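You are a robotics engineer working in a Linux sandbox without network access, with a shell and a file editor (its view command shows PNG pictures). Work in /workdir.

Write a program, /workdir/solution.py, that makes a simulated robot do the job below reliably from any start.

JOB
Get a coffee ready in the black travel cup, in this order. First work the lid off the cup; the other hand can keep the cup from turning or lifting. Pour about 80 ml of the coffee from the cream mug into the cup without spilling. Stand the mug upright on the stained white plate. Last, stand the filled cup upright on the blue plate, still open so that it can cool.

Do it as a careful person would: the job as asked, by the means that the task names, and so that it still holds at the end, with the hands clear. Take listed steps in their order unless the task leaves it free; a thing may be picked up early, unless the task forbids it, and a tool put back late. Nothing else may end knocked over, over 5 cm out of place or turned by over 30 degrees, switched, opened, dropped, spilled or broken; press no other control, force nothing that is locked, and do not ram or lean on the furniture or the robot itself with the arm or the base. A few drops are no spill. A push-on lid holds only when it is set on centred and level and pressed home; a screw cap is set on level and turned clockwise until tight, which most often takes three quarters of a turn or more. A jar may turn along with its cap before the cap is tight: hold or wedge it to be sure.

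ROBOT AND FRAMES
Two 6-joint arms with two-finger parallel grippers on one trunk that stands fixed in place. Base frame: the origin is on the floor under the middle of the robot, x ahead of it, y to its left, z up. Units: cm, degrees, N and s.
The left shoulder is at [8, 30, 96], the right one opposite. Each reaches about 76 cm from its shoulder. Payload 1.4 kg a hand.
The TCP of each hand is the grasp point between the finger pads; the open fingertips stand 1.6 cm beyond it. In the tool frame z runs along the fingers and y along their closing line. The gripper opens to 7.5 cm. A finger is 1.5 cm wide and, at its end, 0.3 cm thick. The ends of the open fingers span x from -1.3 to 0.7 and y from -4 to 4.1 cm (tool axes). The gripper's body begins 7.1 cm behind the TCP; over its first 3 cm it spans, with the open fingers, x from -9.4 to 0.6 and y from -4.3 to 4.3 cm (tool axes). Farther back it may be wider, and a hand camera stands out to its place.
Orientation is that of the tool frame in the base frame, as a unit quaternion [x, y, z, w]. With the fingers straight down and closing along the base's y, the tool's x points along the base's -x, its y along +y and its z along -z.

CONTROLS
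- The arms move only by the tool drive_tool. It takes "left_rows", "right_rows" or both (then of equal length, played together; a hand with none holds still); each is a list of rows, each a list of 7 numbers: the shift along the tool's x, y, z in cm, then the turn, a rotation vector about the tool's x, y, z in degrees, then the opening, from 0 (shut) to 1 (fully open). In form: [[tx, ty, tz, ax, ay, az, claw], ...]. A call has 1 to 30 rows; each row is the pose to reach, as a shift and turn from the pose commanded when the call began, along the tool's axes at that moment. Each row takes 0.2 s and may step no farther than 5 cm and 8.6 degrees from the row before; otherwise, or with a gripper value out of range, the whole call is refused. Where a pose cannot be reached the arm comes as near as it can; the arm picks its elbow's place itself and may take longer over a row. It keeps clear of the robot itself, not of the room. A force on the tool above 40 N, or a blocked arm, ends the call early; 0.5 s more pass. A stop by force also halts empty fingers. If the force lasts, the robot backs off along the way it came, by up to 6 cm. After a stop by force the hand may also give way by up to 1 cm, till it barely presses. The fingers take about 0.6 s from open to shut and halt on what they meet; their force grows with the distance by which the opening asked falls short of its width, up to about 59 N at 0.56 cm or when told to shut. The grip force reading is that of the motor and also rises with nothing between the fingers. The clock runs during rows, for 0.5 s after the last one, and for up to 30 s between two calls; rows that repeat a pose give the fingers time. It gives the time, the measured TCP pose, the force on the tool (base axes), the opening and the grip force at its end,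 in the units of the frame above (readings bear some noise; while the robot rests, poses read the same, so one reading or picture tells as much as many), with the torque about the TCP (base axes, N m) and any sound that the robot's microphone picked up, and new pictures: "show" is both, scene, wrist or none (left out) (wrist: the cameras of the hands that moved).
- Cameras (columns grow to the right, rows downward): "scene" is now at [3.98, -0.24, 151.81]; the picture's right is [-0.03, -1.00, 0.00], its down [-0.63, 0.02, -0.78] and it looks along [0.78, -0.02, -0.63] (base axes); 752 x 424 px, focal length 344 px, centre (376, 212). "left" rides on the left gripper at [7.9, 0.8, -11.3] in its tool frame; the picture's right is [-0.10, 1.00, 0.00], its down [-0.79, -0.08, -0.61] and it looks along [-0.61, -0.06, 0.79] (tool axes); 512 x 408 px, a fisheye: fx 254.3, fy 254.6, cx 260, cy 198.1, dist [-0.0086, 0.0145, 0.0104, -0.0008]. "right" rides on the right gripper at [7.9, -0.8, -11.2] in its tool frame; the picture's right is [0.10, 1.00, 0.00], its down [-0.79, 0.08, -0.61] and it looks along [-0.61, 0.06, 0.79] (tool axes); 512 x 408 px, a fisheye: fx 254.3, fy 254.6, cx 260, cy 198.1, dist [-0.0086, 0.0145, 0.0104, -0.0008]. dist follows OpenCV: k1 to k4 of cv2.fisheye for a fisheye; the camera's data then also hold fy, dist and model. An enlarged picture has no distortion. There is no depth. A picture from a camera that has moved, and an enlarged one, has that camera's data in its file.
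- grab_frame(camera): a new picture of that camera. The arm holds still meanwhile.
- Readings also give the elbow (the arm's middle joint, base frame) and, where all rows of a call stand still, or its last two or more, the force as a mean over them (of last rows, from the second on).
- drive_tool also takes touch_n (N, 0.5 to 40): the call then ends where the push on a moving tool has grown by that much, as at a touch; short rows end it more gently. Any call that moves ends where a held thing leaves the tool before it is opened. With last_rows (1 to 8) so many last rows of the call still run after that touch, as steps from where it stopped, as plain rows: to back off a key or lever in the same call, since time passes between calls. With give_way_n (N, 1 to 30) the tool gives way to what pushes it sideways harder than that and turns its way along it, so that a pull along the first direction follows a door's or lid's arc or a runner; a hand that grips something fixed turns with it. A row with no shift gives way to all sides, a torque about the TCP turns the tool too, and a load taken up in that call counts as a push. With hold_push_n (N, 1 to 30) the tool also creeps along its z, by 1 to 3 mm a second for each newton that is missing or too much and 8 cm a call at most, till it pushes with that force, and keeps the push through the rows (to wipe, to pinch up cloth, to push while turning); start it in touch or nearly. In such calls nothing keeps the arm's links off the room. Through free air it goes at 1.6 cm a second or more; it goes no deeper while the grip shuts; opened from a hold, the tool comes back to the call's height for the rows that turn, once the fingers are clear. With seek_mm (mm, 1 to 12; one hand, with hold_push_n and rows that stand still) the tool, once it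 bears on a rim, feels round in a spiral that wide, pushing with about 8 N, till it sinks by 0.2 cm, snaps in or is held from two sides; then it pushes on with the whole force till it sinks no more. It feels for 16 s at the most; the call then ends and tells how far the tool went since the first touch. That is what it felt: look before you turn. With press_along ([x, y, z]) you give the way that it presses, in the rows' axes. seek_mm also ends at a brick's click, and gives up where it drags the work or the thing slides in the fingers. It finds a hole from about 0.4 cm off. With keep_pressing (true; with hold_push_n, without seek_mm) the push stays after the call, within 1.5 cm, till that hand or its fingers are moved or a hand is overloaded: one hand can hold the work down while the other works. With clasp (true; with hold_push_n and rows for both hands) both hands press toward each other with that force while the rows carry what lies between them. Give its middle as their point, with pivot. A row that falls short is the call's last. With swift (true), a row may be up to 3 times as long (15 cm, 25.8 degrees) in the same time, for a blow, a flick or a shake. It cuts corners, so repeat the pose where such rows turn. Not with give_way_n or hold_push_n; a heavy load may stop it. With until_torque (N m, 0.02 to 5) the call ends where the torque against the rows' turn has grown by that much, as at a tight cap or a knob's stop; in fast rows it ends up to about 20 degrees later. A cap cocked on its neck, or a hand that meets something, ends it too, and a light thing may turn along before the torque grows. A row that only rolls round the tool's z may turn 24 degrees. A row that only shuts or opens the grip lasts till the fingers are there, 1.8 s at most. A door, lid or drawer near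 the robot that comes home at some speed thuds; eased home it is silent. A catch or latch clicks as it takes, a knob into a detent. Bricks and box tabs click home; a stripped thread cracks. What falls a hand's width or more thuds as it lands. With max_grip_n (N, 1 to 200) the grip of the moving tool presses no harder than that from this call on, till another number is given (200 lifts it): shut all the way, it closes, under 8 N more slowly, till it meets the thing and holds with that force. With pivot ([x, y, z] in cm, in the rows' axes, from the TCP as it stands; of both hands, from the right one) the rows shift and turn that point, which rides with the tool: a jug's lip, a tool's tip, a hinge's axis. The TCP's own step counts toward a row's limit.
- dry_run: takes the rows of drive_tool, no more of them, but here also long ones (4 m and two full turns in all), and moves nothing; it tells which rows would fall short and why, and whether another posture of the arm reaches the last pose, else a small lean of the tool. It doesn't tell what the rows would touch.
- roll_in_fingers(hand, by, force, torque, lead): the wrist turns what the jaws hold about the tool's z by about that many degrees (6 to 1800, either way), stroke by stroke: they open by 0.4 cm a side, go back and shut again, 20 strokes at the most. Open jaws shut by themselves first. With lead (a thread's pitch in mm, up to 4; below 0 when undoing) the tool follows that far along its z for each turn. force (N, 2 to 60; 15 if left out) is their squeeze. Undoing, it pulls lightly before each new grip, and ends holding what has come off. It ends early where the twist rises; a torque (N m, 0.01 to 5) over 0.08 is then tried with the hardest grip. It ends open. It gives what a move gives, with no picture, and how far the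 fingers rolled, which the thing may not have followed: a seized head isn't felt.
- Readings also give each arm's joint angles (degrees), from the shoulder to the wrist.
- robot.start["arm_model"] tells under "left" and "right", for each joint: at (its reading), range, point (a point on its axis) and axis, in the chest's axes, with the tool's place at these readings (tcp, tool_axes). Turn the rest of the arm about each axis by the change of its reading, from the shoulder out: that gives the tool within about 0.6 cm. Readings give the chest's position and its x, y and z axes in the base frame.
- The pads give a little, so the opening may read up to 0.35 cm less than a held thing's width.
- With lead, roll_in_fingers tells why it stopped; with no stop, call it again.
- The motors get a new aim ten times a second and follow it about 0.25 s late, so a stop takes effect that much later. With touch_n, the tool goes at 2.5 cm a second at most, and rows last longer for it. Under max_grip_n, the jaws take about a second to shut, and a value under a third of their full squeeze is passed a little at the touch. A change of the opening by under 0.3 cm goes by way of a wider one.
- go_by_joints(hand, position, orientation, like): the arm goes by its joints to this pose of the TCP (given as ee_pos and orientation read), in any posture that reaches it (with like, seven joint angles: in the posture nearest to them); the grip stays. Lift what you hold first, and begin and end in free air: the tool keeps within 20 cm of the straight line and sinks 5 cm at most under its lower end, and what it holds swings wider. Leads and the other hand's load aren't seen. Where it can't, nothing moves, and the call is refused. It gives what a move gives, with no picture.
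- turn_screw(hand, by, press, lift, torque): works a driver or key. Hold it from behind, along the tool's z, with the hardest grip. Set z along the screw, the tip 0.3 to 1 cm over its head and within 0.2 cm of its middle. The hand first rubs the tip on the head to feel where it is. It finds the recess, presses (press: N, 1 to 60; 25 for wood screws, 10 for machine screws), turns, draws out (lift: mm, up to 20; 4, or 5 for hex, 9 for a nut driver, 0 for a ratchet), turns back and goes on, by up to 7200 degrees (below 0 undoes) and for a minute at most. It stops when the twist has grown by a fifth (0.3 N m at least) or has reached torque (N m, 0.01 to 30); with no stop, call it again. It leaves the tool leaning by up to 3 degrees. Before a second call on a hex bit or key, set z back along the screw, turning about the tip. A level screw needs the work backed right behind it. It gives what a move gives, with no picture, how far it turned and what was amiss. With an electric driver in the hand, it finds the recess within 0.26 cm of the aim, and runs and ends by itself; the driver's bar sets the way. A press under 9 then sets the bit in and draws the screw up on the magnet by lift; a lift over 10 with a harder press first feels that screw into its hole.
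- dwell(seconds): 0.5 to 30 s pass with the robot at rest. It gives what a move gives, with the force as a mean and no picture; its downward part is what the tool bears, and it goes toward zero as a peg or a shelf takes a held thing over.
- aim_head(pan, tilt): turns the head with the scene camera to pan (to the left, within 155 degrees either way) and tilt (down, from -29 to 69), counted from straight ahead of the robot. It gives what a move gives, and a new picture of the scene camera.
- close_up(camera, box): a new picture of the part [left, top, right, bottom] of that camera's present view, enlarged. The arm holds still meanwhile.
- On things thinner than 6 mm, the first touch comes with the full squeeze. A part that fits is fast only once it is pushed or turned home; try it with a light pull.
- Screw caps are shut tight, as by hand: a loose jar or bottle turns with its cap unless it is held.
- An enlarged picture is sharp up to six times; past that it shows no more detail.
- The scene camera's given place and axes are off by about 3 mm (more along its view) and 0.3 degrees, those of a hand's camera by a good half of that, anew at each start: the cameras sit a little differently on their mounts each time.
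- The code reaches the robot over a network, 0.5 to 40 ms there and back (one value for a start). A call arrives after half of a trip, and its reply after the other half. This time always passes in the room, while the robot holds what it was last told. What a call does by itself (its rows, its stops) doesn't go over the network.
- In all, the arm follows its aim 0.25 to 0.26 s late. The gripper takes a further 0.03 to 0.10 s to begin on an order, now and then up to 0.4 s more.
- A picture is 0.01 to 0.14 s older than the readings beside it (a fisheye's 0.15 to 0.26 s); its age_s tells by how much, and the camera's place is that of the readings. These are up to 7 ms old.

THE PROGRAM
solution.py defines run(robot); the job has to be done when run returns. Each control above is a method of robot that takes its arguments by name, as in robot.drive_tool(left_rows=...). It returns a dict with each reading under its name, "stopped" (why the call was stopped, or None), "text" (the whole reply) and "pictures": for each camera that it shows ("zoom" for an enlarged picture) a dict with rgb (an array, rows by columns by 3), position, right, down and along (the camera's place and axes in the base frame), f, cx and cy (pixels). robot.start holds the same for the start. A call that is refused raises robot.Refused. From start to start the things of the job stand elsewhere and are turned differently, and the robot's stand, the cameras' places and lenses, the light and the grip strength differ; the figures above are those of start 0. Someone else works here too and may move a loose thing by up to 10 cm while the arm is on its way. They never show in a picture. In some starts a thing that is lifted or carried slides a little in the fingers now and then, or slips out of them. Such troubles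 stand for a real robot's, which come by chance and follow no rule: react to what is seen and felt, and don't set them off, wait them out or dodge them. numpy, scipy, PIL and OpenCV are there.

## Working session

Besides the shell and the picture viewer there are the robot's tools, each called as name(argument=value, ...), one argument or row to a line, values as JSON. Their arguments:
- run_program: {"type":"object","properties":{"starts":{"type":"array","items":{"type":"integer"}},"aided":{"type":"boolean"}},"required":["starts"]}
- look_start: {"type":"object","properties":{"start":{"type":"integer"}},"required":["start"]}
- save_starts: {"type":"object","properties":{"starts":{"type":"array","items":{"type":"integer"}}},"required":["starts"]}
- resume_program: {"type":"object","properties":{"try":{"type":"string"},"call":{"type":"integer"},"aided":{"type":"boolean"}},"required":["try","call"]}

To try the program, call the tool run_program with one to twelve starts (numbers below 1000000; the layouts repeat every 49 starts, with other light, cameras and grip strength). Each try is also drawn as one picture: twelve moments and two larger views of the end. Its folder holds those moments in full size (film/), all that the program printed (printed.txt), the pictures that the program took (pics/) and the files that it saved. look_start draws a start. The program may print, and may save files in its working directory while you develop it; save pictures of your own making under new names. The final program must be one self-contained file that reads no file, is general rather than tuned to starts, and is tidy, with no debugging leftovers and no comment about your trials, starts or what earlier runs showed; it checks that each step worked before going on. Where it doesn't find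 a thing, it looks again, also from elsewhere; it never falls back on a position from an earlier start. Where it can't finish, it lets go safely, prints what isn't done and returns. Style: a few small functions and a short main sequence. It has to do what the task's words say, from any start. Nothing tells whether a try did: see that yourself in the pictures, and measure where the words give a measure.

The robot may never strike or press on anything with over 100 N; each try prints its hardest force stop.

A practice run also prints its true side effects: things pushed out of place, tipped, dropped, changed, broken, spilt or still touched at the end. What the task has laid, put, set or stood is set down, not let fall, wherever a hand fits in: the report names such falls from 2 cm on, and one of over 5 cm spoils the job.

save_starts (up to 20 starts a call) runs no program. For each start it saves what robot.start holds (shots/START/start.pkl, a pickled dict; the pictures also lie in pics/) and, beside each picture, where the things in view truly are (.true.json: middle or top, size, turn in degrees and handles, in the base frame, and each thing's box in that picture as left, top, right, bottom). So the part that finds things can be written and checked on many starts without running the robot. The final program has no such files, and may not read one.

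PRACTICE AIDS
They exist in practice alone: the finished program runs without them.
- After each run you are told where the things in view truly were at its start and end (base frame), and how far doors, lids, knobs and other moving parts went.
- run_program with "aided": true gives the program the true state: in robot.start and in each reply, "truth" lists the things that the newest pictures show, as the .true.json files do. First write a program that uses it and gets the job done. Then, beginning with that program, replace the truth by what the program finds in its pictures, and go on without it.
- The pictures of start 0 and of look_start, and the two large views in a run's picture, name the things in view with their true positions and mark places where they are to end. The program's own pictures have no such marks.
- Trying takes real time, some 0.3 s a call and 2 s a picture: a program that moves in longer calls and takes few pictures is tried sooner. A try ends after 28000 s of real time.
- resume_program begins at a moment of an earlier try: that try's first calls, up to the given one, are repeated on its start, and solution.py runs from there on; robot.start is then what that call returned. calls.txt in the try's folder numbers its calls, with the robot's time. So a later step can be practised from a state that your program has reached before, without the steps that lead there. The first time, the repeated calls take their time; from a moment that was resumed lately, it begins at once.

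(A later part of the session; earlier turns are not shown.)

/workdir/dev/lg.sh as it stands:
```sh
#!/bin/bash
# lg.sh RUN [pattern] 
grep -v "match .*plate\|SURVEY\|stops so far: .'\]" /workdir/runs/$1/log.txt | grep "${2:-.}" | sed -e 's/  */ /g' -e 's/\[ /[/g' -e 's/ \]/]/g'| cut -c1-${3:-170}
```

```bash
cd /workdir && cat src/3_arms.py src/4_plans.py
```

```text
# ---------------------------------------------------------------- arms

AXES = np.eye(3)[[2, 1, 1, 1, 2, 0]]
LINKS = [shift(2), shift(z=26.4) @ spin(y=-103.76), shift(25.22) @ spin(y=13.76), shift(7.4), shift(),
         spin(y=90) @ shift(4.44, 0, 16.6)]
LOWEST, HIGHEST = np.array([(-120, 120), (-70, 110), (26, 172), (-87.5, 87.5), (-86, 86), (-117.5, 117.5)]).T
STIFFNESS = np.radians([8000, 8000, 8000, 1000, 1000, 1000])  # N cm a degree
FRICTION = np.array([0.2, 0.55, 0.45, 0.4, 0.35, 0.3])  # degrees by which a moving joint trails its aim
PALM = np.array([(x, y, -8.6, 2.8) for x in (-2, -7) for y in (-2.3, 2.3)]
                + [(-4.4, 0, -13, 3.8), (-4.4, 0, -18, 4.5), (2.5, 0, -10, 1.6), (5.5, 0, -11, 1.6), (8.7, 0, -12.3, 2.1)])
HAND = np.vstack([PALM, [(x, sign * y, z, r) for sign in (-1, 1) for x, y, z, r in
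                         [(-1.5, 4.2, -1.8, 1.4), (-1.4, 5.6, -5.8, 2), (-5.5, 5.6, -5.8, 2)]]])


def chain(side, q):
    """The frames of the six joints, and last that of the tool."""
    frames = [shift(6, 30 * side, 96)]
    for axis, angle, link in zip(AXES, q, LINKS):
        frames.append(frames[-1] @ spin(*axis * angle) @ link)
    return np.array(frames)


def joints(side, poses):
    """The joint angles for one tool pose or an array of them."""
    x, y, z, _ = np.moveaxis(poses @ inv(LINKS[-1])[:, 3] - [6, 30 * side, 96, 0], -1, 0)
    pan, rows = np.arctan2(y, x), np.moveaxis(poses, (-2, -1), (0, 1))
    ahead, across = rows[0] * np.cos(pan) + rows[1] * np.sin(pan), rows[1] * np.cos(pan) - rows[0] * np.sin(pan)
    pitch = np.arctan2(-rows[2, 2], ahead[2])
    out, up = np.hypot(x, y) - 2 - 7.4 * np.cos(pitch), z + 7.4 * np.sin(pitch)
    bend = np.arccos(np.clip((out ** 2 + up ** 2 - 26.4 ** 2 - 25.22 ** 2) / (2 * 26.4 * 25.22), -1, 0.962))
    lean = np.arctan2(out, up) - np.arctan2(25.22 * np.sin(bend), 26.4 + 25.22 * np.cos(bend))
    q = pan, lean, bend, pitch - lean - bend, np.arcsin(np.clip(across[2], -1, 1)), np.arctan2(*across[:2])
    return np.degrees(np.stack(q, -1)) + [0, 0, 13.76, 76.24, 0, 0]


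def balls_at(pose, balls):
    return np.c_[apply(pose, balls[:, :3]), balls[:, 3]]


def raised(side, q):
    """The posture with shoulder and elbow lifted until the hand passes over all that stands on the worktop."""
    for angle in np.arange(0, 40, 0.5):
        high = np.clip(q - angle * np.array([0, 1, np.interp(q[2], (90, 140), (0, 1)), 0, 0, 0]), LOWEST, HIGHEST)
        if (balls_at(chain(side, high)[-1], HAND) @ [0, 0, 1, -1]).min() > COUNTER + 16:
            break
    return high


def paced(side, start, goals):
    """The goals with more between them where elbow or wrist is nearly straight: there the hand strays when hurried."""
    poses = np.array([start, *goals])
    strain = 1 / np.maximum(np.sin(np.radians(joints(side, poses)[:, [2, 4]] + [-13.76, 90])), 0.25)
    counts = 1 + np.int32(np.abs(np.diff(strain, axis=0)).max(1) / 0.1)
    return [pose for a, b, count in zip(poses, poses[1:], counts) for pose in line(a, b, np.inf, np.inf, count)]


class Arm:
    """goal: where the tool is meant to be. aim: what the soft joints are told in order to get it there.

    The two differ by the sag under the weight in the hand, by a push against friction and by a trim.
    """

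    def __init__(self, rig, name, side):
        self.rig, self.name, self.side = rig, name, side
        self.claw, self.weight, self.weight_at, self.droop = 1.0, 0.0, np.zeros(3), 0.0
        self.move = self.grasp = self.load = self.way_out = None
        self.camera_shifts = []
        self.regain()

    @property
    def pose(self):
        turn = Rotation.from_quat(self.rig.now[self.name + '_orientation']).as_rotvec(degrees=True)
        return shift(*self.rig.now[self.name + '_ee_pos']) @ spin(*turn)

    @property
    def width(self):
        return self.rig.now[self.name + '_gripper_width']

    @property
    def holding(self):
        return self.move is not None and self.move.hold.widths[0] < self.width < self.move.hold.widths[1]

    @property
    def carried(self):
        return self.goal @ inv(self.grasp)

    @property
    def sag(self):
        """How much lower than it is meant to the load may hang."""
        return self.droop / 6 + self.weight / 8

    @property
    def lag(self):
        return joints(self.side, self.goal) - joints(self.side, self.pose)

    def regain(self):
        """Reckon afresh from where the tool has come to rest."""
        self.goal, self.weight = self.pose, self.weight * self.holding
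        self.trim = self.push = np.zeros(6)
        self.aim = self.aim_for(self.goal)

    def body(self):
        """Balls that fill the arm, the hand and the fingers."""
        fingers = [(-0.2 - 0.4 * back, sign * (self.width / 2 + 0.2 + 0.24 * back), 1.4 - back, 0.45 + 0.25 * back)
                   for back in np.arange(0, 7.5, 0.6) for sign in (-1, 1)]
        bends = chain(self.side, joints(self.side, self.pose))[1:5, :3, 3]
        links = np.linspace(bends[:-1], bends[1:], 6, endpoint=False).reshape(-1, 3)
        return np.vstack([balls_at(self.pose, np.vstack([PALM, fingers])), np.c_[links, np.full(len(links), 5)]])

    def aim_for(self, goal, trim=0.0):
        """Take this pose as the goal and add this to the trim. Returns the aim that leads there."""
        q = joints(self.side, goal)
        self.push = np.clip(self.push + 10 * (q - joints(self.side, self.goal) + trim), -1, 1)
        self.goal, self.trim = goal, self.trim + trim
        frames = chain(self.side, q)[:6]
        axes = np.einsum('kij,kj->ki', frames[:, :3, :3], AXES)
        sag = self.weight * np.cross(axes, apply(goal, self.weight_at) - frames[:, :3, 3])[:, 2] / STIFFNESS
        q += sag + self.trim + self.push * FRICTION * (1 + self.weight / 10)
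        return chain(self.side, np.clip(q, LOWEST, HIGHEST))[-1]

    def rows(self, aims):
        moves, self.aim = inv(self.aim) @ np.array(aims), aims[-1]
        return {self.name + '_rows': [np.r_[move[:3, 3], turn_of(move), self.claw].tolist() for move in moves]}

    def follow(self, goals, weight=None, brisk=False):
        """Pass through the goals, one a row, while the weight that the arm allows for changes to the given one.

        A heavy load is left resting on the joints' friction: an arm that ends far below its aim counts as blocked.
        """
        goals, aims = goals if brisk else paced(self.side, self.goal, goals), [self.aim]
        weights = np.linspace(self.weight, self.weight if weight is None else weight, len(goals) + 1)
        for goal, self.weight in zip(goals, weights[1:]):
            aims += line(aims[-1], self.aim_for(goal), 4.8, 8.5)
        if self.weight > 3:
            self.push = np.array([0, 1, 1, 1, 0, 0])
            aims += [aims[-1]] + [self.aim_for(self.goal)] * 3
        for k in range(1, len(aims), 30):
            self.rig.drive(**self.rows(aims[k:k + 30]))

    def glide(self, goal, step=1.2, weight=None):
        self.follow(line(self.goal, goal, step, 4 * step, 1 if weight is None else 5), weight)

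    def settle(self, tolerance=0.12):
        """Trim the aim until the tool reads its goal."""
        for _ in range(4):
            if np.abs((inv(self.goal) @ self.pose)[:3, 3] / [2, 1, 2]).max() < tolerance:
                return
            self.rig.drive(**self.rows([self.aim_for(self.goal, np.clip(0.8 * self.lag, -1.2, 1.2))] * 2))

    def relax(self):
        """Stop pushing: take the place where the tool is as its goal."""
        self.trim = np.zeros(6)
        self.glide(self.pose)

    def swing(self, *postures):
        self.trim, path = np.zeros(6), [joints(self.side, self.goal)]
        for q in postures:
            count = 2 + int(np.abs(q - path[-1]) @ [1.3, 1.3, 1, 1, 1, 1] / 5.8)
            path += list(np.linspace(path[-1], q, count)[1:])
        self.follow([chain(self.side, q)[-1] for q in path[1:]])

    def fly(self, q):
        """Take the empty hand up and across until it hovers over this posture."""
        self.swing(*[raised(self.side, p) for p in np.linspace(joints(self.side, self.goal), q, 7)])

    def park(self):
        """Take the hand out of the view. How far it rests from its goal there corrects the reckoning of the aim."""
        q = np.array([45 * self.side, -12, 92, 75, 0, 0])
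        if self.goal[2, 3] < COUNTER:
            self.glide(shift(z=COUNTER + 10 - self.goal[2, 3]) @ self.goal, 2.5)
        if np.abs(joints(self.side, self.goal) - q).max() > 5:
            self.fly(q)
            self.rig.call('dwell', seconds=0.5)
            self.aim = chain(self.side, joints(self.side, self.aim) - self.lag)[-1]

    def grip(self, claw, force=200):
        self.claw = claw
        self.rig.drive(**self.rows([self.aim] * 3), max_grip_n=force)


# ---------------------------------------------------------------- plans

LEFT, RIGHT = 1, -1
AROUND = range(-180, 180, 10)


def approaches(place, start, headings, dips, pad=shift()):
    """Ways to a grasp in the thing's frame, each as three tool poses: standing off, half way in, gripping.

    place: where the pads grip, and start: where they come from, both as (ahead, left, up) of the heading.
    """
    return np.array([[spin(z=heading) @ shift(*place + np.multiply(start, t)) @ spin(y=90 + dip) @ pad
                      for t in (1, 0.5, 0)] for dip in dips for heading in headings])


# claw: the opening on the way in. force: of the grip, in N. widths: what the grip reads when it is right.
Hold = namedtuple('Hold', 'side claw force widths ways')
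BY_WAIST = Hold(RIGHT, 1, 45, (5.2, 6.5), np.vstack([
    approaches((-0.2, 0, z), (-7, 0, 1.7), range(68, 118, 2), [dip], spin(z=180))
    for z, dip in ((4.7, 42), (5.1, 38), (4.4, 46), (4.9, 46), (5.4, 42), (5.3, 46))]))
BY_LID = Hold(LEFT, 1, 45, (6.6, 7.3),
              approaches((-0.4, 0, 9.8), (-6.5, 0, 0), range(-110, -25, 5), (25, 30, 20, 35, 15)))
BY_TOP = Hold(RIGHT, 1, 40, (5.9, 7.3),
              approaches((0, 0, 9.8), (-6.5, 0, 1), AROUND, (40, 35, 45, 30, 25, 20, 15), shift(1.8, 0, 0.8)))
BY_HANDLE = Hold(LEFT, 0.7, 200, (0.9, 2.1), np.vstack([
    approaches((-out, 0, z), (-5.5, 0, 1.5), [180], [dip])
    for out, z, dip in ((7.5, 3.8, 38), (7.5, 3.9, 43), (7.7, 4.2, 34), (8.0, 5.0, 30), (8.1, 5.4, 27))]))
BY_RIM = Hold(LEFT, 0.45, 200, (0.25, 1.6), np.vstack([
    approaches((0.15, y, 9.9 - 0.025 * dip), (-2, 0, 6), AROUND, [dip])
    for dip in (50, 45, 55, 40, 35, 30, 25) for y in (-3.55, 3.55)]))
BY_RIM = BY_RIM._replace(ways=BY_RIM.ways[BY_RIM.ways[:, 2, 0, 3] < 2])
POUR_YAWS = np.arange(95, 141, 5)

# way: the approach in the room. start: the thing's pose once the fingers have shut. end: where it is to go.
Move = namedtuple('Move', 'name hold way start end')


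def tipped(cup, yaw, tilt, near=0.0):
    """The pose of the mug when it is tipped toward the cup: beside it, or with near = 1 over its mouth."""
    short = (1 - near) * np.interp(tilt, (0, 40), (8.5, 6.2)) + near * 1.85
    above = np.interp(tilt, (0, 35, 45, 55, 68, 80, 95), (1.8, 3.8, 3.3, 2.6, 2.1, 1.7, 1.5))
    lip = shift(*cup[:3, 3]) @ spin(z=yaw + max(0, 42 - tilt)) @ shift(0, -short, 10 + above)
    return lip @ spin(x=-tilt) @ shift(*-MUG_LIP)


def turned(poses, yaws):
    return (np.reshape(poses, (-1, 1, 4, 4)) @ [spin(z=yaw) for yaw in yaws]).reshape(-1, 4, 4)


def less(scores, cost):
    return scores / (1 + cost)


class Room:
    """The worktop's front edge and the poses of the things on it."""

    def __init__(self, edge, poses):
        self.edge, self.poses = edge, poses

    def without(self, *names):
        return Room(self.edge, {name: pose for name, pose in self.poses.items() if name not in names})

    def having(self, **poses):
        return Room(self.edge, {**self.poses, **poses})

    def to_plate(self, pose):
        return min((apart(pose, plate) for name, plate in self.poses.items() if 'plate' in name), default=np.inf)

    def resting(self, name, pose):
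        """The pose of a thing that stands upright at this place, on the worktop or on a plate."""
        height = PLATE_WELL * (self.without(name).to_plate(pose) < 8)
        return standing(*pose[:2, 3], yaw_of(pose) if name == 'mug' else 0, height)

    def over_rims(self, pose, sag):
        """The pose of a carried thing, raised if it is near a plate."""
        height = np.interp(self.to_plate(pose), (15.5, 22), (4.7 + sag, 0))
        return shift(z=max(0, COUNTER + height - pose[2, 3])) @ pose

    def gap(self, poses, balls, worktop=True):
        """How far the balls stay from everything, for each of the poses that they ride on."""
        x, y, z = np.moveaxis(np.float32(poses[..., :3, :3] @ balls[:, :3].T + poses[..., :3, 3:]), -2, 0)
        gap = np.hypot(np.maximum(self.edge + FREE_DEPTH + 6 - x, 0), np.maximum(z - COUNTER - 8, 0))
        if worktop:
            gap = np.minimum(gap, 0.4 + np.hypot(np.maximum(self.edge - 1 - x, 0), np.maximum(z - COUNTER, 0)))
        for name, pose in self.poses.items():
            for out, radius, height in THINGS[name].posts:
                px, py, top = apply(pose, [out, 0, height])
                beside = np.hypot(x - px, y - py) - radius
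                gap = np.minimum(gap, np.hypot(np.maximum(beside, 0), np.maximum(z - top, 0)))
        return (gap - balls[:, 3]).min(-1)

    def ease(self, side, ways):
        """1 for a way of tool poses with plenty of reach and room, falling to 0 and below for one without."""
        q = joints(side, ways)
        slack, bend = np.minimum(q - LOWEST, HIGHEST - q).min(-1), (q[..., 2] - 30) / 34
        space = np.interp(self.gap(ways, HAND), (-1, 0.6, 1.4, 3), (-1, 0, 0.15, 1))
        return np.min([(slack - 2) / 12, bend * abs(bend), space], (0, -1))

    def spots(self, name, ys, yaws=(0,), margin=2):
        """Free places for a thing on the front part of the worktop."""
        xs = self.edge + np.arange(THINGS[name].posts[0][1] + 1.5, FREE_DEPTH - 5, 2)
        spots = turned([standing(x, y) for x in xs for y in ys], yaws)
        return spots[self.without(name).gap(spots, THINGS[name].balls, False) > margin]

    def route(self, side, name, grasp, start, end, sag=0.0):
        """Poses of a held thing from start to end: straight, else round what is in the way, else over it."""
        room, middle = self.without(name), line(start, end, np.inf, np.inf, 2)[0]
        detours = sorted(product(range(-18, 19, 6), range(-18, 19, 6), (0, 4, 11)), key=lambda d: norm(d) + 6 * d[2])
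        for x, y, z in detours:
            if x < min(0, self.edge + 4 - middle[0, 3]):
                continue
            path = [start]
            for corner in (shift(z=z) @ start, shift(x, y, z) @ middle, shift(z=z) @ end, end):
                path += line(path[-1], corner, 2, 5, 0)
            path = np.array([room.over_rims(pose, sag) for pose in path])
            gaps = room.gap(path, THINGS[name].balls, False)
            limit = min(0, room.ease(side, path[[0, -1]] @ grasp) - 0.1)
            if room.ease(side, path @ grasp) > limit and gaps.min() > min(1.5, gaps[0] - 0.2, gaps[-1] - 0.2):
                return path
        return None

    def grasps(self, name, hold):
        """The workable grasps of a thing with their ease. A handle that is gripped askew swings into line."""
        found, by_handle = [], hold.ways is BY_HANDLE.ways
        for skew in range(-32, 33, 8) if by_handle else [0]:
            start = self.poses[name] @ shift(6.8) @ spin(z=skew) @ shift(-6.8)
            cost = (skew / 10) ** 2 + by_handle * np.arange(len(hold.ways)) ** 2 / 10
            ease = less(self.without(name).ease(hold.side, start @ hold.ways), cost)
            if not skew or self.without(name).gap(start, THINGS[name].balls, False) > 1:
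                found += [(e, Move(name, hold, start @ way, start, None)) for e, way in zip(ease, hold.ways) if e > 0]
        return found

    def easiest(self, name, hold):
        grasps = self.grasps(name, hold)
        if not grasps:
            raise Setback(f'the {name} is out of reach')
        return max(grasps, key=lambda grasp: grasp[0])[1]

    def best_end(self, grasps, ends, worth=1.0):
        """The best move from one of the grasps to one of the end poses, or None."""
        options = []
        for ease, move in grasps if len(ends) else []:
            out, _, grasp = inv(move.start) @ move.way
            turn = np.arccos(np.clip(ends[:, :3, 0] @ move.start[:3, 0], -1, 1))
            scores = self.without(move.name).ease(move.hold.side, ends[:, None] @ [out, HOVER @ grasp, grasp])
            scores = less(np.minimum(scores, ease) * worth, turn / 15)
            options.append((scores.max(), move._replace(end=ends[scores.argmax()]), grasp))
        for score, move, grasp in sorted(options, key=lambda option: -option[0])[:8]:
            start, end = HOVER @ move.start, HOVER @ move.end
            if score > 0 and self.route(move.hold.side, move.name, grasp, start, end) is not None:
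                return move
        return None

    def transfer(self, name, holds, ends, worth=1.0):
        move = self.best_end([grasp for hold in holds for grasp in self.grasps(name, hold)], ends, worth)
        turn = abs(yaw_of(inv(move.start) @ move.end)) if move and name == 'mug' else 0
        return move if move and (apart(move.start, move.end) > 2.4 or turn > 15) else None


def on_plate(room, plate):
    """Poses in which a thing stands on this plate, with their worth: its middle is best."""
    places = [shift(-short, 0, PLATE_WELL) @ room.poses[plate] for short in (0, 1.8)]
    return turned(places, AROUND), np.repeat([1, 0.15], len(AROUND))


def opening_ease(room, cups):
    """For each place of the cup, the ease of each pair of a hold on its waist and a grasp of its lid."""
    hold, pull = (room.without('cup').ease(by.side, cups[:, None, None] @ by.ways) for by in (BY_WAIST, BY_LID))
    between = np.degrees(np.arccos(np.clip(-BY_WAIST.ways[:, 0, :3, 1] @ BY_LID.ways[:, 0, :3, 1].T, -1, 1)))
    knuckles = BY_WAIST.ways[:, 2, 2] @ [0, 0, -5.5, 1]
    fingers = (between - 141) / 16 - np.maximum(knuckles - 8.4, 0)[:, None]
    return np.minimum(np.minimum(hold[:, :, None], pull[:, None]), fingers)


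def pouring_ease(room, cups, grasp=BY_HANDLE.ways[0, 2]):
    """For each place of the cup, the ease of pouring from each side. The head has to see into the mug."""
    ways = np.array([[tipped(shift(), yaw, tilt) @ grasp for tilt in (0, 35, 55, 75, 92)] for yaw in POUR_YAWS])
    aside = np.abs(POUR_YAWS - 108 - np.degrees(np.arctan2(cups[:, 1, 3:], cups[:, 0, 3:] - 4)))
    ease = room.without('mug', 'cup').ease(LEFT, cups[:, None, None] @ ways)
    return less(np.minimum(ease, (27 - aside) / 8), aside / 100)


def working_ease(room, cups, shut):
    """How well each place of the cup serves for what is still to be done with it."""
    ease = pouring_ease(room, cups).max(1)
    return np.minimum(ease, opening_ease(room, cups).max((1, 2))) if shut else ease


def stations(room, shut):
    """Places to work on the cup, with their worth: its own, unless others are clearly better."""
    cup = room.poses['cup'][None]
    own = working_ease(room, cup, shut)
    if own[0] < 0.5:
        spots = room.spots('cup', np.arange(-24, 12, 1.5))
        worth = less(working_ease(room, spots, shut), norm((spots - cup)[:, :2, 3], axis=1) / 200)
        better = worth > max(1.6 * own[0], 0)
        if better.any():
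            return spots[better], worth[better]
    return cup[own > 0], own[own > 0]


def mug_move(room, shut):
    """A move that leaves the mug out of the way, with its handle toward the left hand."""
    cups, worth = stations(room.without('mug'), shut)
    if not len(cups):
        return None
    cup = cups[worth.argmax()]
    later, spots = room.having(cup=cup).without('mug'), room.spots('mug', range(-4, 36, 3), range(110, 200, 15))
    askew = turned(spots, (-12, 0, 12))[:, None] @ BY_HANDLE.ways[0]
    worth = np.minimum(np.maximum(later.ease(LEFT, askew), -0.5).reshape(-1, 3).mean(1),
                       (later.gap(spots, THINGS['mug'].balls, False) - 2) / 2)
    spots, worth = spots[worth > 0], worth[worth > 0]
    if shut:
        worth = worth * [opening_ease(later.having(mug=spot), cup[None]).max() for spot in spots]
    worth = less(worth, norm(spots[:, :2, 3] - room.poses['mug'][:2, 3], axis=1) / 150)
    return room.transfer('mug', [BY_HANDLE, BY_RIM], spots[worth > 0], worth[worth > 0])


def mug_turn(room):
    """A move of either hand that brings the mug's handle part of the way toward the left hand."""
    def awkward(mug):
        return abs(wrap(yaw_of(mug) - 155)) + 12 * max(apart(mug, shift(8, 30)) - 56, 0)

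    spots = room.spots('mug', range(-4, 36, 4), range(-180, 180, 20))
    gain = awkward(room.poses['mug']) - np.array([awkward(spot) for spot in spots])
    worth = np.clip(gain / 150, 0, 1) * np.clip(room.without('mug').gap(spots, THINGS['mug'].balls, False) / 6, 0, 1)
    holds = [hold._replace(side=side) for hold in (BY_HANDLE, BY_RIM) for side in (LEFT, RIGHT)]
    return room.transfer('mug', holds, spots[gain > 25], worth[gain > 25])


def preparation(room, shut):
    """A move that makes the cup easier to open and to fill, or None."""
    cups, worth = stations(room, shut)
    handy = max((ease for ease, _ in room.grasps('mug', BY_HANDLE)), default=0)
    hindered = worth.max(initial=0) < 0.4 * stations(room.without('mug'), shut)[1].max(initial=0)
    move = mug_move(room, shut) if handy < 0.25 or hindered else None
    if not move and handy < 0.06:
        move = mug_turn(room)
    if not move and len(cups) and apart(cups[0], room.poses['cup']):
        ends = turned(cups, range(-40, 41, 20))
        move = room.transfer('cup', [BY_TOP], ends, np.repeat(worth, 5)) or mug_move(room, shut)
    return move


def lid_room(room, spots):
    """1 for places where the lid is well out of the way of all that follows, falling to 0 for those where it is not."""
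    cup, mug, white, blue = itemgetter('cup', 'mug', 'white plate', 'blue plate')(room.poses)
    beside = tipped(cup, POUR_YAWS[pouring_ease(room, cup[None]).argmax()], 0)
    lanes = np.vstack([np.linspace(a, b, 16) for a, b in ((beside, mug), (beside, white), (cup, blue))])
    aside = norm(spots[:, None, :2, 3] - lanes[:, :2, 3], axis=-1)
    to_handle = room.easiest('mug', BY_HANDLE).way
    space = np.min([room.gap(spots, THINGS['lid'].balls, False), 2 * (spots[:, 0, 3] - room.edge - 3), 2 * aside[:, 0] - 17,
                    [3 * Room(np.inf, {'lid': spot}).gap(to_handle, HAND).min() - 5 for spot in spots]], 0)
    return np.clip(space / 5, 0, 1) * np.interp(aside.min(1), (5, 9), (0.1, 1))


def lid_place(room, grasp):
    """A pose in which the lid can be laid on the worktop. It may lean, so that the hand's camera stays clear."""
    heading = yaw_of(grasp @ spin(y=-90))
    spots = room.spots('lid', np.arange(-24, room.poses['white plate'][1, 3] + 18, 1.5), range(-70, 31, 20), 1)
    leans = np.array([0, 8, 16, 24, 32])
    ends = spots[:, None] @ [shift(z=3.55 * np.sin(np.radians(a))) @ spin(y=a) @ spin(z=-heading) for a in leans]
    ease = room.ease(LEFT, np.stack([ends, HOVER @ ends, shift(-5, 0, 4) @ ends], 2) @ grasp)
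    far = norm(spots[:, :2, 3] - room.poses['cup'][:2, 3], axis=1)
    scores = less(np.maximum(ease, 0) * lid_room(room, spots)[:, None], (leans / 35) ** 2 + (far[:, None] / 28) ** 2)
    if not scores.size or scores.max() <= 0:
        raise Setback('there is no free place for the lid')
    return ends[np.unravel_index(scores.argmax(), scores.shape)]
```

```bash
cd /workdir && cat src/6_rig.py src/7_steps.py; cat dev/hooks.py dev/mkres.py
```

```text
# ---------------------------------------------------------------- the robot

class Rig:
    """The robot with its latest readings and what it knows of the room."""

    def __init__(self, robot):
        self.robot, self.now = robot, dict(robot.start)
        self.arms = {LEFT: Arm(self, 'left', LEFT), RIGHT: Arm(self, 'right', RIGHT)}
        self.room, self.wide = Room(None, {}), None
        self.shapes = {name: thing.shapes[0] for name, thing in THINGS.items()}
        self.volumes, self.doubted = [], {}

    @property
    def shut(self):
        return self.shapes['cup'] is SHUT_CUP

    @property
    def poured(self):
        return self.volumes[0] - self.volumes[-1] if self.volumes else 0.0

    def call(self, control, **arguments):
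        try:
            reply = getattr(self.robot, control)(**arguments)
        except self.robot.Refused as refusal:
            raise Setback(refusal) from refusal
        self.now.update(reply)
        return reply

    def drive(self, **arguments):
        reply = self.call('drive_tool', **arguments)
        if reply['stopped']:
            self.call('dwell', seconds=1.5)
            for arm in self.arms.values():
                if arm.name + '_rows' in arguments:
                    arm.regain()
            raise Setback(reply['stopped'])
        return reply

    def zoom(self, point, half):
        """An enlarged picture of the scene that reaches this far above and below the point."""
        size = np.array(self.wide['rgb'].shape[1::-1])
        reach = size / size[1] * half * self.wide['f'] / ((point - self.wide['position']) @ self.wide['along'])
        middle = np.clip(project(self.wide, point), reach, size - reach)
        box = np.r_[middle - reach, middle + reach].round().astype(int).tolist()
        return self.call('close_up', camera='scene', box=box)['pictures']['zoom']

    def portrait(self, name, pose):
        return self.zoom(middle(self.shapes[name], pose), max(9, THINGS[name].posts[0][1] + 2))

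    def covers(self, name):
        """Balls that fill whatever may hide this thing."""
        poses = {arm.move.name: arm.carried for arm in self.arms.values() if arm.move}
        poses.update(self.room.without('lid').poses)
        things = [balls_at(pose, THINGS[other].balls) for other, pose in poses.items() if other != name]
        return np.vstack([arm.body() for arm in self.arms.values()] + things)

    def match(self, name, guess):
        """Look closely whether the thing stands about here, and if so note its place."""
        guess, balls = self.room.resting(name, guess), self.covers(name)
        pic = self.portrait(name, guess)
        shapes = [self.shapes[name]] if self.volumes else THINGS[name].shapes
        pose, share, shape = max(((*fit(pic, shape, guess, balls, 36), shape) for shape in shapes), key=itemgetter(1))
        if share > 0.43:
            self.room.poses[name] = self.room.resting(name, with_handle(pic, pose) if name == 'mug' else pose)
            self.shapes[name] = shape
        return share > 0.43

    def find(self, name):
        if name in self.room.poses and self.match(name, self.room.poses[name]):
            return True
        places = scan(self.wide, self.shapes[name], self.room.edge, self.covers(name))
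        return any(self.match(name, place) for place in places)

    def survey(self):
        """Take the arms out of the view and find everything, turning the head if need be."""
        for arm in self.arms.values():
            arm.park()
        missing = [name for name in THINGS if name != 'lid']
        for pan, tilt in (0, 46), (22, 44), (-22, 44), (0, 58):
            self.wide = self.call('aim_head', pan=pan, tilt=tilt)['pictures']['scene']
            self.room.edge = self.room.edge or worktop_edge(self.wide)
            missing = [name for name in missing if not self.find(name)]
            if not missing:
                return self.shut or self.find('lid')
        raise Setback(f'the {missing[0]} is not in sight')

    def confirm(self, *names):
        """Make sure that these things still stand where they stood, as far as that can be told past the arms."""
        for name in names:
            shape, known, balls = self.shapes[name], self.room.poses[name], self.covers(name)
            points = outline(self.wide, shape, known)[0]
            wrongly_doubted = name in self.doubted and apart(self.doubted[name], known) < 0.8
            if hidden(self.wide, points, balls).mean() < 0.55 and not wrongly_doubted:
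                pic = self.portrait(name, known)
                pose, share = fit(pic, shape, known, balls, 9)
                if share < 0.3 or norm(np.cross((pose - known)[:3, 3], unit(known[:3, 3] - pic['position']))) > 1:
                    self.doubted[name] = known
                    raise Setback(f'the {name} is no longer where it was')

    def hand_picture(self, arm):
        """A picture of the hand's camera, once the arm has come to rest, with the camera's place corrected."""
        self.call('dwell', seconds=1)
        pic = self.call('grab_frame', camera=arm.name)['pictures'][arm.name]
        offset = camera_shift(pic, arm.pose, arm.width) if arm.claw else None
        arm.camera_shifts += [] if offset is None else [offset]
        pic['position'] = pic['position'] + arm.pose[:3, 1] * np.median(arm.camera_shifts or [0])
        return pic

    def sight(self, arm, name, expected):
        """The thing's pose by the hand's camera, and so with the same error as the arm's readings."""
        pic, shape, balls = self.hand_picture(arm), self.shapes[name], self.covers(name)
        fits = [fit(pic, shape, expected, balls, span, (2, 2, 2, 5), farther)
                for span, farther in [(9, 0), *product([45], (-0.12, -0.06, 0, 0.06, 0.12))]]
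        pose, share = max(fits, key=lambda f: f[1] - 0.02 * norm(middle(shape, f[0]) - middle(shape, expected)))
        if share < 0.45:
            raise Setback(f'the {name} is not where the hand expects it')
        return pose

    def hang(self, arm):
        """How far the pads have slid on the mug's handle, and by how many degrees it has swung down between them."""
        pic, balls = self.hand_picture(arm), self.covers('mug')
        guesses = [arm.pose @ PAD @ spin(y=angle) @ inv(PAD) @ arm.load @ shift(z=-drop)
                   for drop in (0, 1.5, 3, 4.5) for angle in (0, 10, 20, 30, 40)]
        pose, share = max((fit(pic, MUG, guess, balls, 12, (1, 0.7, 1, 5)) for guess in guesses), key=itemgetter(1))
        if share < 0.65:
            return np.zeros(3), arm.droop
        return ((inv(pose) @ arm.pose - inv(arm.load)) @ PAD)[:3, 3], max(0, turn_of(inv(pose) @ arm.pose @ arm.load)[1])


# ---------------------------------------------------------------- handling

def eased(side, way, tilt):
    """The approach with as much of its tilt taken back as the arm needs to stay clear of full stretch."""
    ways = np.array([about(way[2, :3, 3], -part * tilt) @ way for part in np.linspace(0, 1, 6)])
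    return ways[np.minimum(joints(side, ways[:, 1:])[..., 2].min(1), 43).argmax()]


def take(rig, move):
    """Close in on a thing under the hand's own camera, and grip it."""
    arm, known = rig.arms[move.hold.side], rig.room.poses[move.name]
    arm.claw, seen, way = move.hold.claw, known, move.way
    arm.fly(joints(arm.side, way[0]))
    rig.confirm('cup', 'mug')
    arm.swing(joints(arm.side, way[0]))
    for look in range(4):
        seen, before = rig.sight(arm, move.name, seen), way
        way = eased(arm.side, seen @ inv(known) @ move.way, turn_of(seen @ inv(known)))
        arm.way_out, last = way[0], look == 3 or look > 0 and norm((way - before)[2, :3, 3]) < 0.7
        arm.glide(way[2 if last else 1], 0.8)
        arm.settle()
        if last:
            break
    arm.grip(0, move.hold.force)
    arm.move, arm.load = move, inv(arm.goal) @ seen @ inv(known) @ move.start
    stray = (seen - known)[:2, 3]
    arm.grasp = inv(shift(*stray - np.clip(stray, -1.5, 1.5)) @ move.start) @ arm.goal
    arm.weight_at = apply(arm.load, [0, 0, 4])
    if not arm.holding:
        raise Setback(f'the fingers have missed the {move.name}')


def sits_firmly(rig, arm):
    """Check that the thing is still held, and allow for any slide of a handle. Returns whether it sits as it did."""
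    if not arm.holding:
        raise Setback(f'the {arm.move.name} has slipped out of the fingers')
    slid, arm.droop = rig.hang(arm) if arm.move.hold.ways is BY_HANDLE.ways else (np.zeros(3), 0.0)
    if norm(slid) > 1.4:
        arm.grasp, arm.load = shift(*slid) @ arm.grasp, arm.load @ shift(*-slid)
    return norm(slid) < 2 and arm.droop < 14


def check_grip(rig, arm):
    if not sits_firmly(rig, arm):
        raise Setback(f'the {arm.move.name} hangs too loosely in the fingers')


def lift(rig, arm):
    """Raise the thing just off the worktop, where it comes to no harm if it slips."""
    name = arm.move.name
    rig.room, arm.trim = rig.room.without(name), np.zeros(6)
    arm.glide(HOVER @ arm.goal, 0.5, THINGS[name].weight + rig.poured / (100 if name == 'cup' else -100))


def course(rig, arm, end):
    """The poses that take what the hand holds to just over this one."""
    path = rig.room.route(arm.side, arm.move.name, inv(arm.load), arm.carried, HOVER @ end, arm.sag)
    if path is None:
        raise Setback(f'there is no free way for the {arm.move.name}')
    return np.array([*line(arm.carried, path[0], 1, 4, 0), *path])


def carry(rig, arm, end):
    """Follow the course, checking the grip before setting out and again before rising over a rim."""
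    check_grip(rig, arm)
    path = course(rig, arm, end)
    rise = np.argmax(path[:, 2, 3] > arm.carried[2, 3] + 0.5)
    if rise:
        arm.follow(path[:rise] @ arm.grasp)
        check_grip(rig, arm)
    arm.follow(path[rise:] @ arm.grasp)


def release(rig, arm):
    """Open the fingers and draw them back the way they came. If the thing has fallen, they rise clear of it first."""
    if arm.move:
        fallen = not arm.holding and arm.move.name not in rig.room.poses
        arm.glide(shift(z=3 * fallen) @ arm.goal, weight=0)
        arm.relax()
        arm.way_out = arm.goal @ inv(arm.move.way[2]) @ arm.move.way[0]
        arm.grip(arm.move.hold.claw)
        arm.move = None
    if arm.way_out is not None:
        way_out, arm.way_out = arm.way_out, None
        arm.glide(way_out)


def put(rig, arm, end):
    """Lower what the hand holds till it bears on its support, and let go."""
    sits_firmly(rig, arm)
    if arm.carried[2, 3] > end[2, 3]:
        arm.glide(end @ arm.grasp, 0.6)
    arm.glide(shift(z=-0.8) @ end @ arm.grasp, 0.3, 0)
    rig.room.poses[arm.move.name] = rig.room.resting(arm.move.name, end)
    release(rig, arm)


def deliver(rig, arm, end):
    carry(rig, arm, end)
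    rig.confirm(*[name for name, pose in rig.room.without('lid').poses.items() if apart(pose, end) < 17])
    put(rig, arm, end)


def perform(rig, move):
    arm = rig.arms[move.hold.side]
    take(rig, move)
    lift(rig, arm)
    deliver(rig, arm, move.end)


def put_away(rig, arm):
    """Stand a carried mug or cup down on the spot if that is free, else where it came from. The lid has its place."""
    name, end = arm.move.name, standing(*arm.carried[:2, 3], yaw_of(arm.carried))
    free = rig.room.gap(shift(z=-2) @ end, THINGS[name].balls, False) > 0.5 and end[0, 3] > rig.room.edge + 5
    if name == 'lid' or not free:
        end = arm.move.start
        if apart(end, arm.carried) > 2:
            arm.follow(course(rig, arm, end) @ arm.grasp)
    put(rig, arm, end)


def let_go(rig):
    """Take the hands away, and put down whatever they still carry."""
    laden = [arm for arm in rig.arms.values() if arm.holding and arm.move.name not in rig.room.poses]
    free = [arm for arm in rig.arms.values() if arm not in laden]
    for arm in free:
        release(rig, arm)
    for arm in free:
        arm.park()
    for arm in laden:
        put_away(rig, arm)


# ---------------------------------------------------------------- the job

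def prepare(rig):
    """Move the cup and the mug, if need be, to where the hands can work on them."""
    for _ in range(5):
        move = preparation(rig.room, rig.shut)
        if not move:
            return
        perform(rig, move)
        rig.survey()


def pull_apart(rig):
    """Raise the lid and push the cup down, a little at a time, till they have parted."""
    left, right = rig.arms.values()
    gap, rest, popped = (left.pose - right.pose)[2, 3], right.goal, False
    for _ in range(12):
        rows = {}
        for arm, rise in (left, 2 if popped else 0.8), (right, 0 if popped else -0.8):
            goals = line(arm.goal, shift(z=rise) @ arm.goal, 1, 1, 4)
            rows.update(arm.rows([arm.aim_for(goal) for goal in goals]))
        popped |= 'pop' in rig.drive(**rows)['text']
        if not (left.holding and right.holding):
            break
        if (left.pose - right.pose)[2, 3] - gap > 2.5:
            right.glide(rest)
            return
    raise Setback('the lid does not come off')


def open_cup(rig):
    prepare(rig)
    left, cup = rig.arms[LEFT], rig.room.poses['cup']
    ease = opening_ease(rig.room, cup[None])[0]
    if ease.max() <= 0:
        raise Setback('the hands have no room to open the cup')
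    waist, top = np.unravel_index(ease.argmax(), ease.shape)
    place = lid_place(rig.room, inv(LID_SEAT) @ BY_LID.ways[top, 2])
    take(rig, Move('cup', BY_WAIST, cup @ BY_WAIST.ways[waist], cup, None))
    take(rig, Move('cup', BY_LID, cup @ BY_LID.ways[top], cup, None))
    pull_apart(rig)
    way_out = shift(z=4) @ cup @ BY_LID.ways[top, ::-1] @ left.load @ left.grasp
    left.move, left.droop = left.move._replace(name='lid', start=place), 0.0
    left.load, left.grasp, rig.room = left.load @ LID_SEAT, inv(LID_SEAT) @ left.grasp, rig.room.without('lid')
    left.follow(way_out)
    let_go(rig)


def aim_lip(rig, arm, yaw, tilt):
    """Tip the mug beside the cup, not so far that it runs, and see where it is and what it holds.

    Returns how far its lip was off the aim, and the millilitres.
    """
    target = tipped(rig.room.poses['cup'], yaw, tilt)
    arm.glide(target @ arm.grasp, 0.7)
    rig.call('dwell', seconds=1.5)
    mug, volume = gauge(rig.zoom(apply(target, MUG_LIP), 10), target)
    arm.grasp = inv(mug) @ arm.pose
    return norm(apply(mug, MUG_LIP) - apply(target, MUG_LIP)), volume


def pour_once(rig, arm, yaw, ready):
    """Bring the lip over the cup, tip out what is missing and draw back, all in one movement."""
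    tilts = stroke(ready, rig.volumes[-1], PORTION - rig.poured)
    ramp = [(ready, near) for near in (0.06, 0.2, 0.4, 0.6, 0.8, 0.94, 1)]
    rows = ramp + [(tilt, 1) for tilt in tilts] + ramp[::-2] + [(ready, 0)]
    rig.volumes.append(remainder(rig.volumes[-1], tilts))
    arm.follow([tipped(rig.room.poses['cup'], yaw, *row) @ arm.grasp for row in rows],
               THINGS['mug'].weight - rig.poured / 100, brisk=True)


def fill(rig, arm, yaw):
    """Pour, measuring the coffee in the mug before and after, and top up if too little has run."""
    aim_lip(rig, arm, yaw, 38)
    readings = [aim_lip(rig, arm, yaw, 48)[1]]
    for ready in 52, 59, 59, 59:
        rig.volumes.append(readings[0])
        for look in range(4):
            miss, volume = aim_lip(rig, arm, yaw, ready)
            readings.append(volume)
            rig.volumes[-1] = np.median(readings)
            if look and rig.poured >= ENOUGH:
                return
            if look and miss < 0.6:
                break
        if miss > 1.5:
            raise Setback("the mug's lip does not come to rest where it should")
        rig.confirm('cup')
        pour_once(rig, arm, yaw, ready)
        readings = rig.volumes[-1:]


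def pour(rig):
    """Fill the cup and, with the same grasp if that reaches, stand the mug on its plate."""
    prepare(rig)
    arm, cup, move = rig.arms[LEFT], rig.room.poses['cup'], rig.room.easiest('mug', BY_HANDLE)
    ease = pouring_ease(rig.room, cup[None], inv(move.start) @ move.way[2])[0]
    if ease.max() <= 0:
        raise Setback('the hand has no room to pour')
    take(rig, move)
    yaw, grasp = POUR_YAWS[ease.argmax()], arm.grasp @ arm.load
    lift(rig, arm)
    carry(rig, arm, inv(HOVER) @ tipped(cup, yaw, 0))
    check_grip(rig, arm)
    rig.confirm('cup')
    try:
        fill(rig, arm, yaw)
    finally:
        if arm.holding:
            arm.glide(shift(z=1) @ tipped(cup, yaw, 42) @ arm.grasp)
            arm.grasp = grasp @ inv(arm.load)
            arm.glide(rig.room.over_rims(shift(z=1) @ tipped(cup, yaw, 0), arm.sag) @ arm.grasp)
    move = rig.room.best_end([(1, move)], *on_plate(rig.room, 'white plate'))
    if move:
        deliver(rig, arm, move.end)


def served(rig, name, plate):
    return apart(rig.room.poses[name], rig.room.poses[plate]) < 3


def serve(rig, name, plate, *holds):
    move = rig.room.transfer(name, holds, *on_plate(rig.room, plate))
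    if not move:
        raise Setback(f'the {name} or the {plate} is out of reach')
    perform(rig, move)


Step = namedtuple('Step', 'words done do')
JOB = [
    Step('take the lid off the cup', lambda rig: not rig.shut, open_cup),
    Step('pour the coffee', lambda rig: rig.poured >= ENOUGH, pour),
    Step('stand the mug on the white plate', lambda rig: served(rig, 'mug', 'white plate'),
         lambda rig: serve(rig, 'mug', 'white plate', BY_HANDLE, BY_RIM)),
    Step('stand the cup on the blue plate', lambda rig: served(rig, 'cup', 'blue plate'),
         lambda rig: serve(rig, 'cup', 'blue plate', BY_TOP)),
]


def run(robot):
    """Look, do the first step that is not done, and look again. A setback that keeps recurring ends the work."""
    rig, steps, setbacks = Rig(robot), JOB, Counter()
    for spare in range(16, -4, -1):
        try:
            let_go(rig)
            if spare < 0 or max(setbacks.values(), default=0) > 4:
                break
            rig.survey()
            steps = [step for step in JOB if not step.done(rig)]
            if not steps or not spare:
                break
            steps[0].do(rig)
        except Setback as setback:
            print(f'Setback: {setback}.')
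            setbacks[str(setback)] += 1
    print(f'About {rig.poured:.0f} ml poured.', *[f'Not done: {step.words}.' for step in steps])


# ================================================================ logging for practice only
import pickle, time, traceback
np.set_printoptions(precision=2, suppress=True, linewidth=200)
_LOG, _REC, _N = open('log.txt', 'w'), [], [0]
_RIG = []
def _log(*a):
    print(f'[{_N[0]}]', *a, file=_LOG, flush=True)
def _truth():
    out = {}
    for t in _RIG[0].now.get('truth') or []:
        c = t['centre']
        if t['name'] == 'mug': out['mug'] = (np.array(c) - apply(spin(z=t['yaw']), [1.8, 0, 4.73]), t['yaw'], t['tilt'], t['foot_top_z'][0])
        if t['name'] == 'travel cup': out['cup'] = (np.array(c) - [0, 0, 5], 0, t['tilt'], t['foot_top_z'][0])
        if t['name'] == 'travel cup lid': out['lid'] = (np.array(c) - [0, 0, 0.7], 0, t['tilt'], t['foot_top_z'][0])
        if t['name'] == 'side plate': out['white plate' if c[1] > 0 else 'blue plate'] = (np.array(c) - [0, 0, 1], 0, t['tilt'], t['foot_top_z'][0])
    return out
def _tr(name):
    t = _truth().get(name)
    return '' if t is None else f'true {t[0].round(1)} yaw {t[1]} tilt {t[2]} foot {t[3] - COUNTER:.1f}'
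def _hd(P): return f"h{yaw_of(P @ spin(y=-90)):.0f}/d{tilt_of(P) - 90:.0f}"
def _xy(P): return 'None' if P is None else f"({P[0, 3]:.1f},{P[1, 3]:.1f},{P[2, 3] - COUNTER:.1f};{yaw_of(P):.0f})"
def _wrap(owner, name, after=None, before=None):
    d = globals()
    if owner is None and name not in d or owner is not None and not hasattr(owner, name): return
    f = d[name] if owner is None else getattr(owner, name)
    def g(*a, **k):
        if before: before(*a, **k)
        try:
            r = f(*a, **k)
        except Setback as s:
            if not hasattr(s, 'told'): s.told = 1; _log('SETBACK in', name, s, 'shares', _SH[-2:])
            raise
        if after: after(r, *a, **k)
        return r
    d.__setitem__(name, g) if owner is None else setattr(owner, name, g)
_SH = []
def _call(r, rig, control, **k):
    _RIG[:] = [rig]; _N[0] += 1
    for cam, p in (r.get('pictures') or {}).items(): p['file'] = f'{_N[0]:03d}_{cam}'
    note = [l for l in r['text'].split('\n') if not l.startswith(('t:', 'left_', 'right_', 'chest', 'head', 'taken', 'stops so')) and 'joints allow' not in l and 'pics/' not in l]
    if control == 'drive_tool' and note: _log('note', note)
    _REC.append(dict(kind='call', n=_N[0], control=control, t=rig.now['t'], real=time.time() - _T0[0], clock=time.time(), truth=r.get('truth'), now={k: v for k, v in rig.now.items() if k.startswith(('left_', 'right_'))},
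                     arms={a.name: dict(goal=a.goal, aim=a.aim, pose=a.pose, trim=a.trim.copy(), weight=a.weight, grasp=a.grasp, load=a.load) for a in rig.arms.values()}, room=dict(rig.room.poses), edge=rig.room.edge,
                     pics={c: _meta(p) for c, p in (r.get('pictures') or {}).items()}))
def _meta(p): return {k: v for k, v in p.items() if k not in ('rgb', 'colours')}
def _refine(r, pic, shape, pose, balls, expected, spread):
    _SH.append(round(float(r[1]), 2))
    _REC.append(dict(kind='refine', n=_N[0], pic=_meta(pic), shape=next(k for k, v in globals().items() if v is shape), pose=pose, balls=balls, expected=expected, spread=spread, result=r))
def _match(r, rig, name, guess, *a):
    t = _truth().get(name); P = rig.room.poses.get(name)
    _log(' match', name, _xy(P) if r else 'NO ' + _xy(guess), _SH[-len(THINGS[name].shapes):], '' if t is None or not r else f"err {(P[:3, 3] - t[0]).round(1)} {wrap(yaw_of(P) - t[1]) * (name == 'mug'):.0f} tilt {t[2]}")
def _sight(r, rig, arm, name, expected, *a):
    if r is None: return _log(' sight', arm.name, name, 'NONE', _SH[-1])
    c = [0, 0, 5]; R = arm.pose[:3, :3]
    _log(' sight', arm.name, name, max(_SH[-6:]), 'd', apply(r, c) - apply(expected, c), 'turn', turn_of(r @ inv(expected)).round(1), 'cam', np.round(arm.camera_shifts[-1:], 2), _tr(name))
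def _peek(arm, tag):
    if arm.move and 'truth' in arm.rig.robot.start and PEEK:
        arm.rig.call('grab_frame', camera=arm.name)
    if arm.move: _log(tag, arm.name, arm.move.name, 'w', arm.width, 'goal', _xy(arm.goal @ inv(arm.grasp)), 'read', _xy(arm.pose @ inv(arm.grasp)), _tr(arm.move.name) if PEEK else '')
_T0 = [0]; _wrap(Rig, 'call', _call, lambda *a, **k: _T0.__setitem__(0, time.time())); _wrap(None, 'refine', _refine); _wrap(Rig, 'match', _match); _wrap(Rig, 'sight', _sight)
_wrap(Rig, 'confirm', lambda r, rig, *n: _log(' confirm', n, _SH[len(_SH) - len(n):], [round(hidden(rig.wide, outline(rig.wide, rig.shapes[k], rig.room.poses[k])[0], rig.covers(k)).mean(), 2).item() for k in n]))
_wrap(Rig, 'hang', lambda r, rig, arm: _log(' hang', r[0].round(1), round(r[1], 1), max(_SH[-20:]), 'read', _xy(arm.pose @ inv(arm.grasp)), _tr('mug')))
_wrap(Rig, 'survey', None, lambda rig: _log('SURVEY t', rig.now['t']))
_wrap(None, 'take', lambda r, rig, m: _log('taken w', rig.arms[m.hold.side].width, 'off', (inv(rig.arms[m.hold.side].goal) @ rig.arms[m.hold.side].pose)[:3, 3], 'trim', rig.arms[m.hold.side].trim.round(1), 'q3', joints(m.hold.side, rig.arms[m.hold.side].goal)[2].round()),
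      lambda rig, m: _log('TAKE', m.name, next(k for k, v in globals().items() if isinstance(v, Hold) and v.ways is m.hold.ways), m.hold.side, _hd(m.way[2]), _xy(m.start), '>', _xy(m.end), 'q', joints(m.hold.side, m.way[2]).round()))
_wrap(None, "put", None, lambda rig, arm, end: _peek(arm, "carried"))
_wrap(None, 'release', None, lambda rig, arm: _peek(arm, 'release'))
_wrap(None, 'pull_apart', lambda r, rig: [_peek(a, 'parted') for a in rig.arms.values()])
_wrap(None, 'gauge', lambda r, pic, e: (_REC.append(dict(kind='gauge', n=_N[0], pic=_meta(pic), expected=e, result=r)), _log(' gauge ml', round(r[1], 1), 'tilt', round(tilt_of(e)), round(tilt_of(r[0]), 1), 'lip d', apply(r[0], MUG_LIP) - apply(e, MUG_LIP), 'turn', turn_of(inv(e) @ r[0]).round(1), 'true tilt', (_truth().get('mug') or [0] * 3)[2])))
_wrap(None, 'stroke', lambda r, *a: _log('stroke', np.round(a, 1), 'peak', r.max()))
PEEK = True
_run = run
def run(robot):
    t0 = time.time()
    import signal, threading, os
    def late(*a): raise TimeoutError('watchdog')
    try:
        signal.signal(signal.SIGALRM, late); signal.alarm(3000)
    except ValueError:
        _log('no alarm')
    dog = threading.Timer(3100, lambda: os._exit(1)); dog.daemon = True; dog.start()
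    try:
        _run(robot)
    except Exception:
        print(traceback.format_exc()[-120:]); _log(traceback.format_exc())
    dog.cancel(); signal.alarm(0)
    _log('END real', round(time.time() - t0), 'sim', _RIG[0].now['t'])
    pickle.dump(_REC, open('rec.pkl', 'wb'))
"""mkres.py RUN N body.py : solution.py that restores the rig of call N and runs _body(rig)."""
exec(open('/workdir/dev/rec.py').read())
run,N,body=sys.argv[1],int(sys.argv[2]),sys.argv[3]
R=[r for r in pickle.load(open(f'/workdir/runs/{run}/rec.pkl','rb')) if r['kind']=='call']
r=[x for x in R if x['n']==N][0]; nx=[x for x in R if x['n']==N+1][0]; wide=[x for x in R if x['n']<=N and x['control']=='aim_head'][-1]['pics']['scene']
L=lambda v: v.tolist() if isinstance(v,np.ndarray) else {k:L(x) for k,x in v.items()} if isinstance(v,dict) else float(v) if isinstance(v,np.floating) else v
os.system('/workdir/dev/build.sh '+(sys.argv[4] if len(sys.argv)>4 else ''))
open('/workdir/solution.py','a').write(f'''
def _run(robot):
    rig = Rig(robot); _RIG[:] = [rig]
    A = lambda v: np.array(v) if isinstance(v, list) else v
    for arm in rig.arms.values():
        for k, v in {L(r['arms'])}[arm.name].items(): k == 'pose' or setattr(arm, k, A(v))
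    rig.room = Room({r['edge']}, {{k: A(v) for k, v in {L(nx['room'])}.items()}})
    rig.wide = {{k: A(v) for k, v in {L(wide)}.items()}}; rig.wide['rgb'] = np.zeros((424, 752, 3), np.uint8)
    for arm in rig.arms.values(): arm.claw = 0 if rig.now[arm.name + '_grasp_force'] > 20 else 1; arm.weight_at = apply(arm.load, [0, 0, 4]) if arm.load is not None else arm.weight_at
    _body(rig)
'''+open(body).read())
```

```bash
cd /workdir && dev/lg.sh 029_start63 'gauge|stroke|TAKE|hang|confirm' 170 | tail -32; ls dev/*.py | tr '\n' ' '; ls /tmp/*.py 2>/dev/null | tr '\n' ' '; tail -25 solution.py
```

```text
dev/a1.py dev/a2.py dev/a3.py dev/a4.py dev/a5.py dev/a6.py dev/a7.py dev/base.py dev/c1.py dev/draw.py dev/e1.py dev/e2.py dev/e3.py dev/e4.py dev/e5.py dev/e6.py dev/e7.py dev/e8.py dev/ed.py dev/env.py dev/f1.py dev/fit.py dev/fr.py dev/g1.py dev/g2.py dev/g3.py dev/g4.py dev/g5.py dev/h1.py dev/h2.py dev/h3.py dev/hooks.py dev/j.py dev/lag.py dev/layouts.py dev/mkres.py dev/mont.py dev/mot.py dev/p1.py dev/p2.py dev/p3.py dev/pic.py dev/rec.py dev/v1.py dev/v2.py dev/v3.py dev/v4.py dev/v5.py dev/w1.py dev/x1.py dev/x2.py /tmp/b1.py /tmp/body.py /tmp/lag.py /tmp/m.py /tmp/t.py /tmp/x.py     return shift(x, y, COUNTER + height) @ spin(z=yaw)


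def apart(a, b):
    return norm(a[:2, 3] - b[:2, 3])


def line(a, b, step, turn, least=1):
    """Poses that lead from a to b in steps of at most this length and angle."""
    move, twist = b[:3, 3] - a[:3, 3], turn_of(inv(a) @ b)
    count = max(least, int(np.ceil(max(norm(move) / step, norm(twist) / turn) - 1e-6)))
    return [shift(*move * t) @ a @ spin(*twist * t) for t in np.arange(1, count + 1) / count]


HOVER, LID_SEAT, PAD = shift(z=2.3), shift(z=8.9), shift(-0.3, 0, 0.7)


def run(robot):
    s = robot.start
    P = shift(*s['left_ee_pos']) @ spin(*Rotation.from_quat(s['left_orientation']).as_rotvec(degrees=True))
    axis = unit(P[:3, 2] * [1, 1, 0])
    goals = [shift(0.8 * k, 0.8 * k, 0.4 * k) @ P for k in range(1, 7)]
    goals += [about(goals[-1][:3, 3], axis * a) @ goals[-1] for a in list(range(6, 55, 6)) + [54] * 12]
    r = robot.drive_tool(left_rows=[np.r_[(inv(P) @ g)[:3, 3], turn_of(inv(P) @ g), 0].tolist() for g in goals], show='scene')
    print([t['tilt'] for t in r['truth'] if t['name'] == 'mug'])
```

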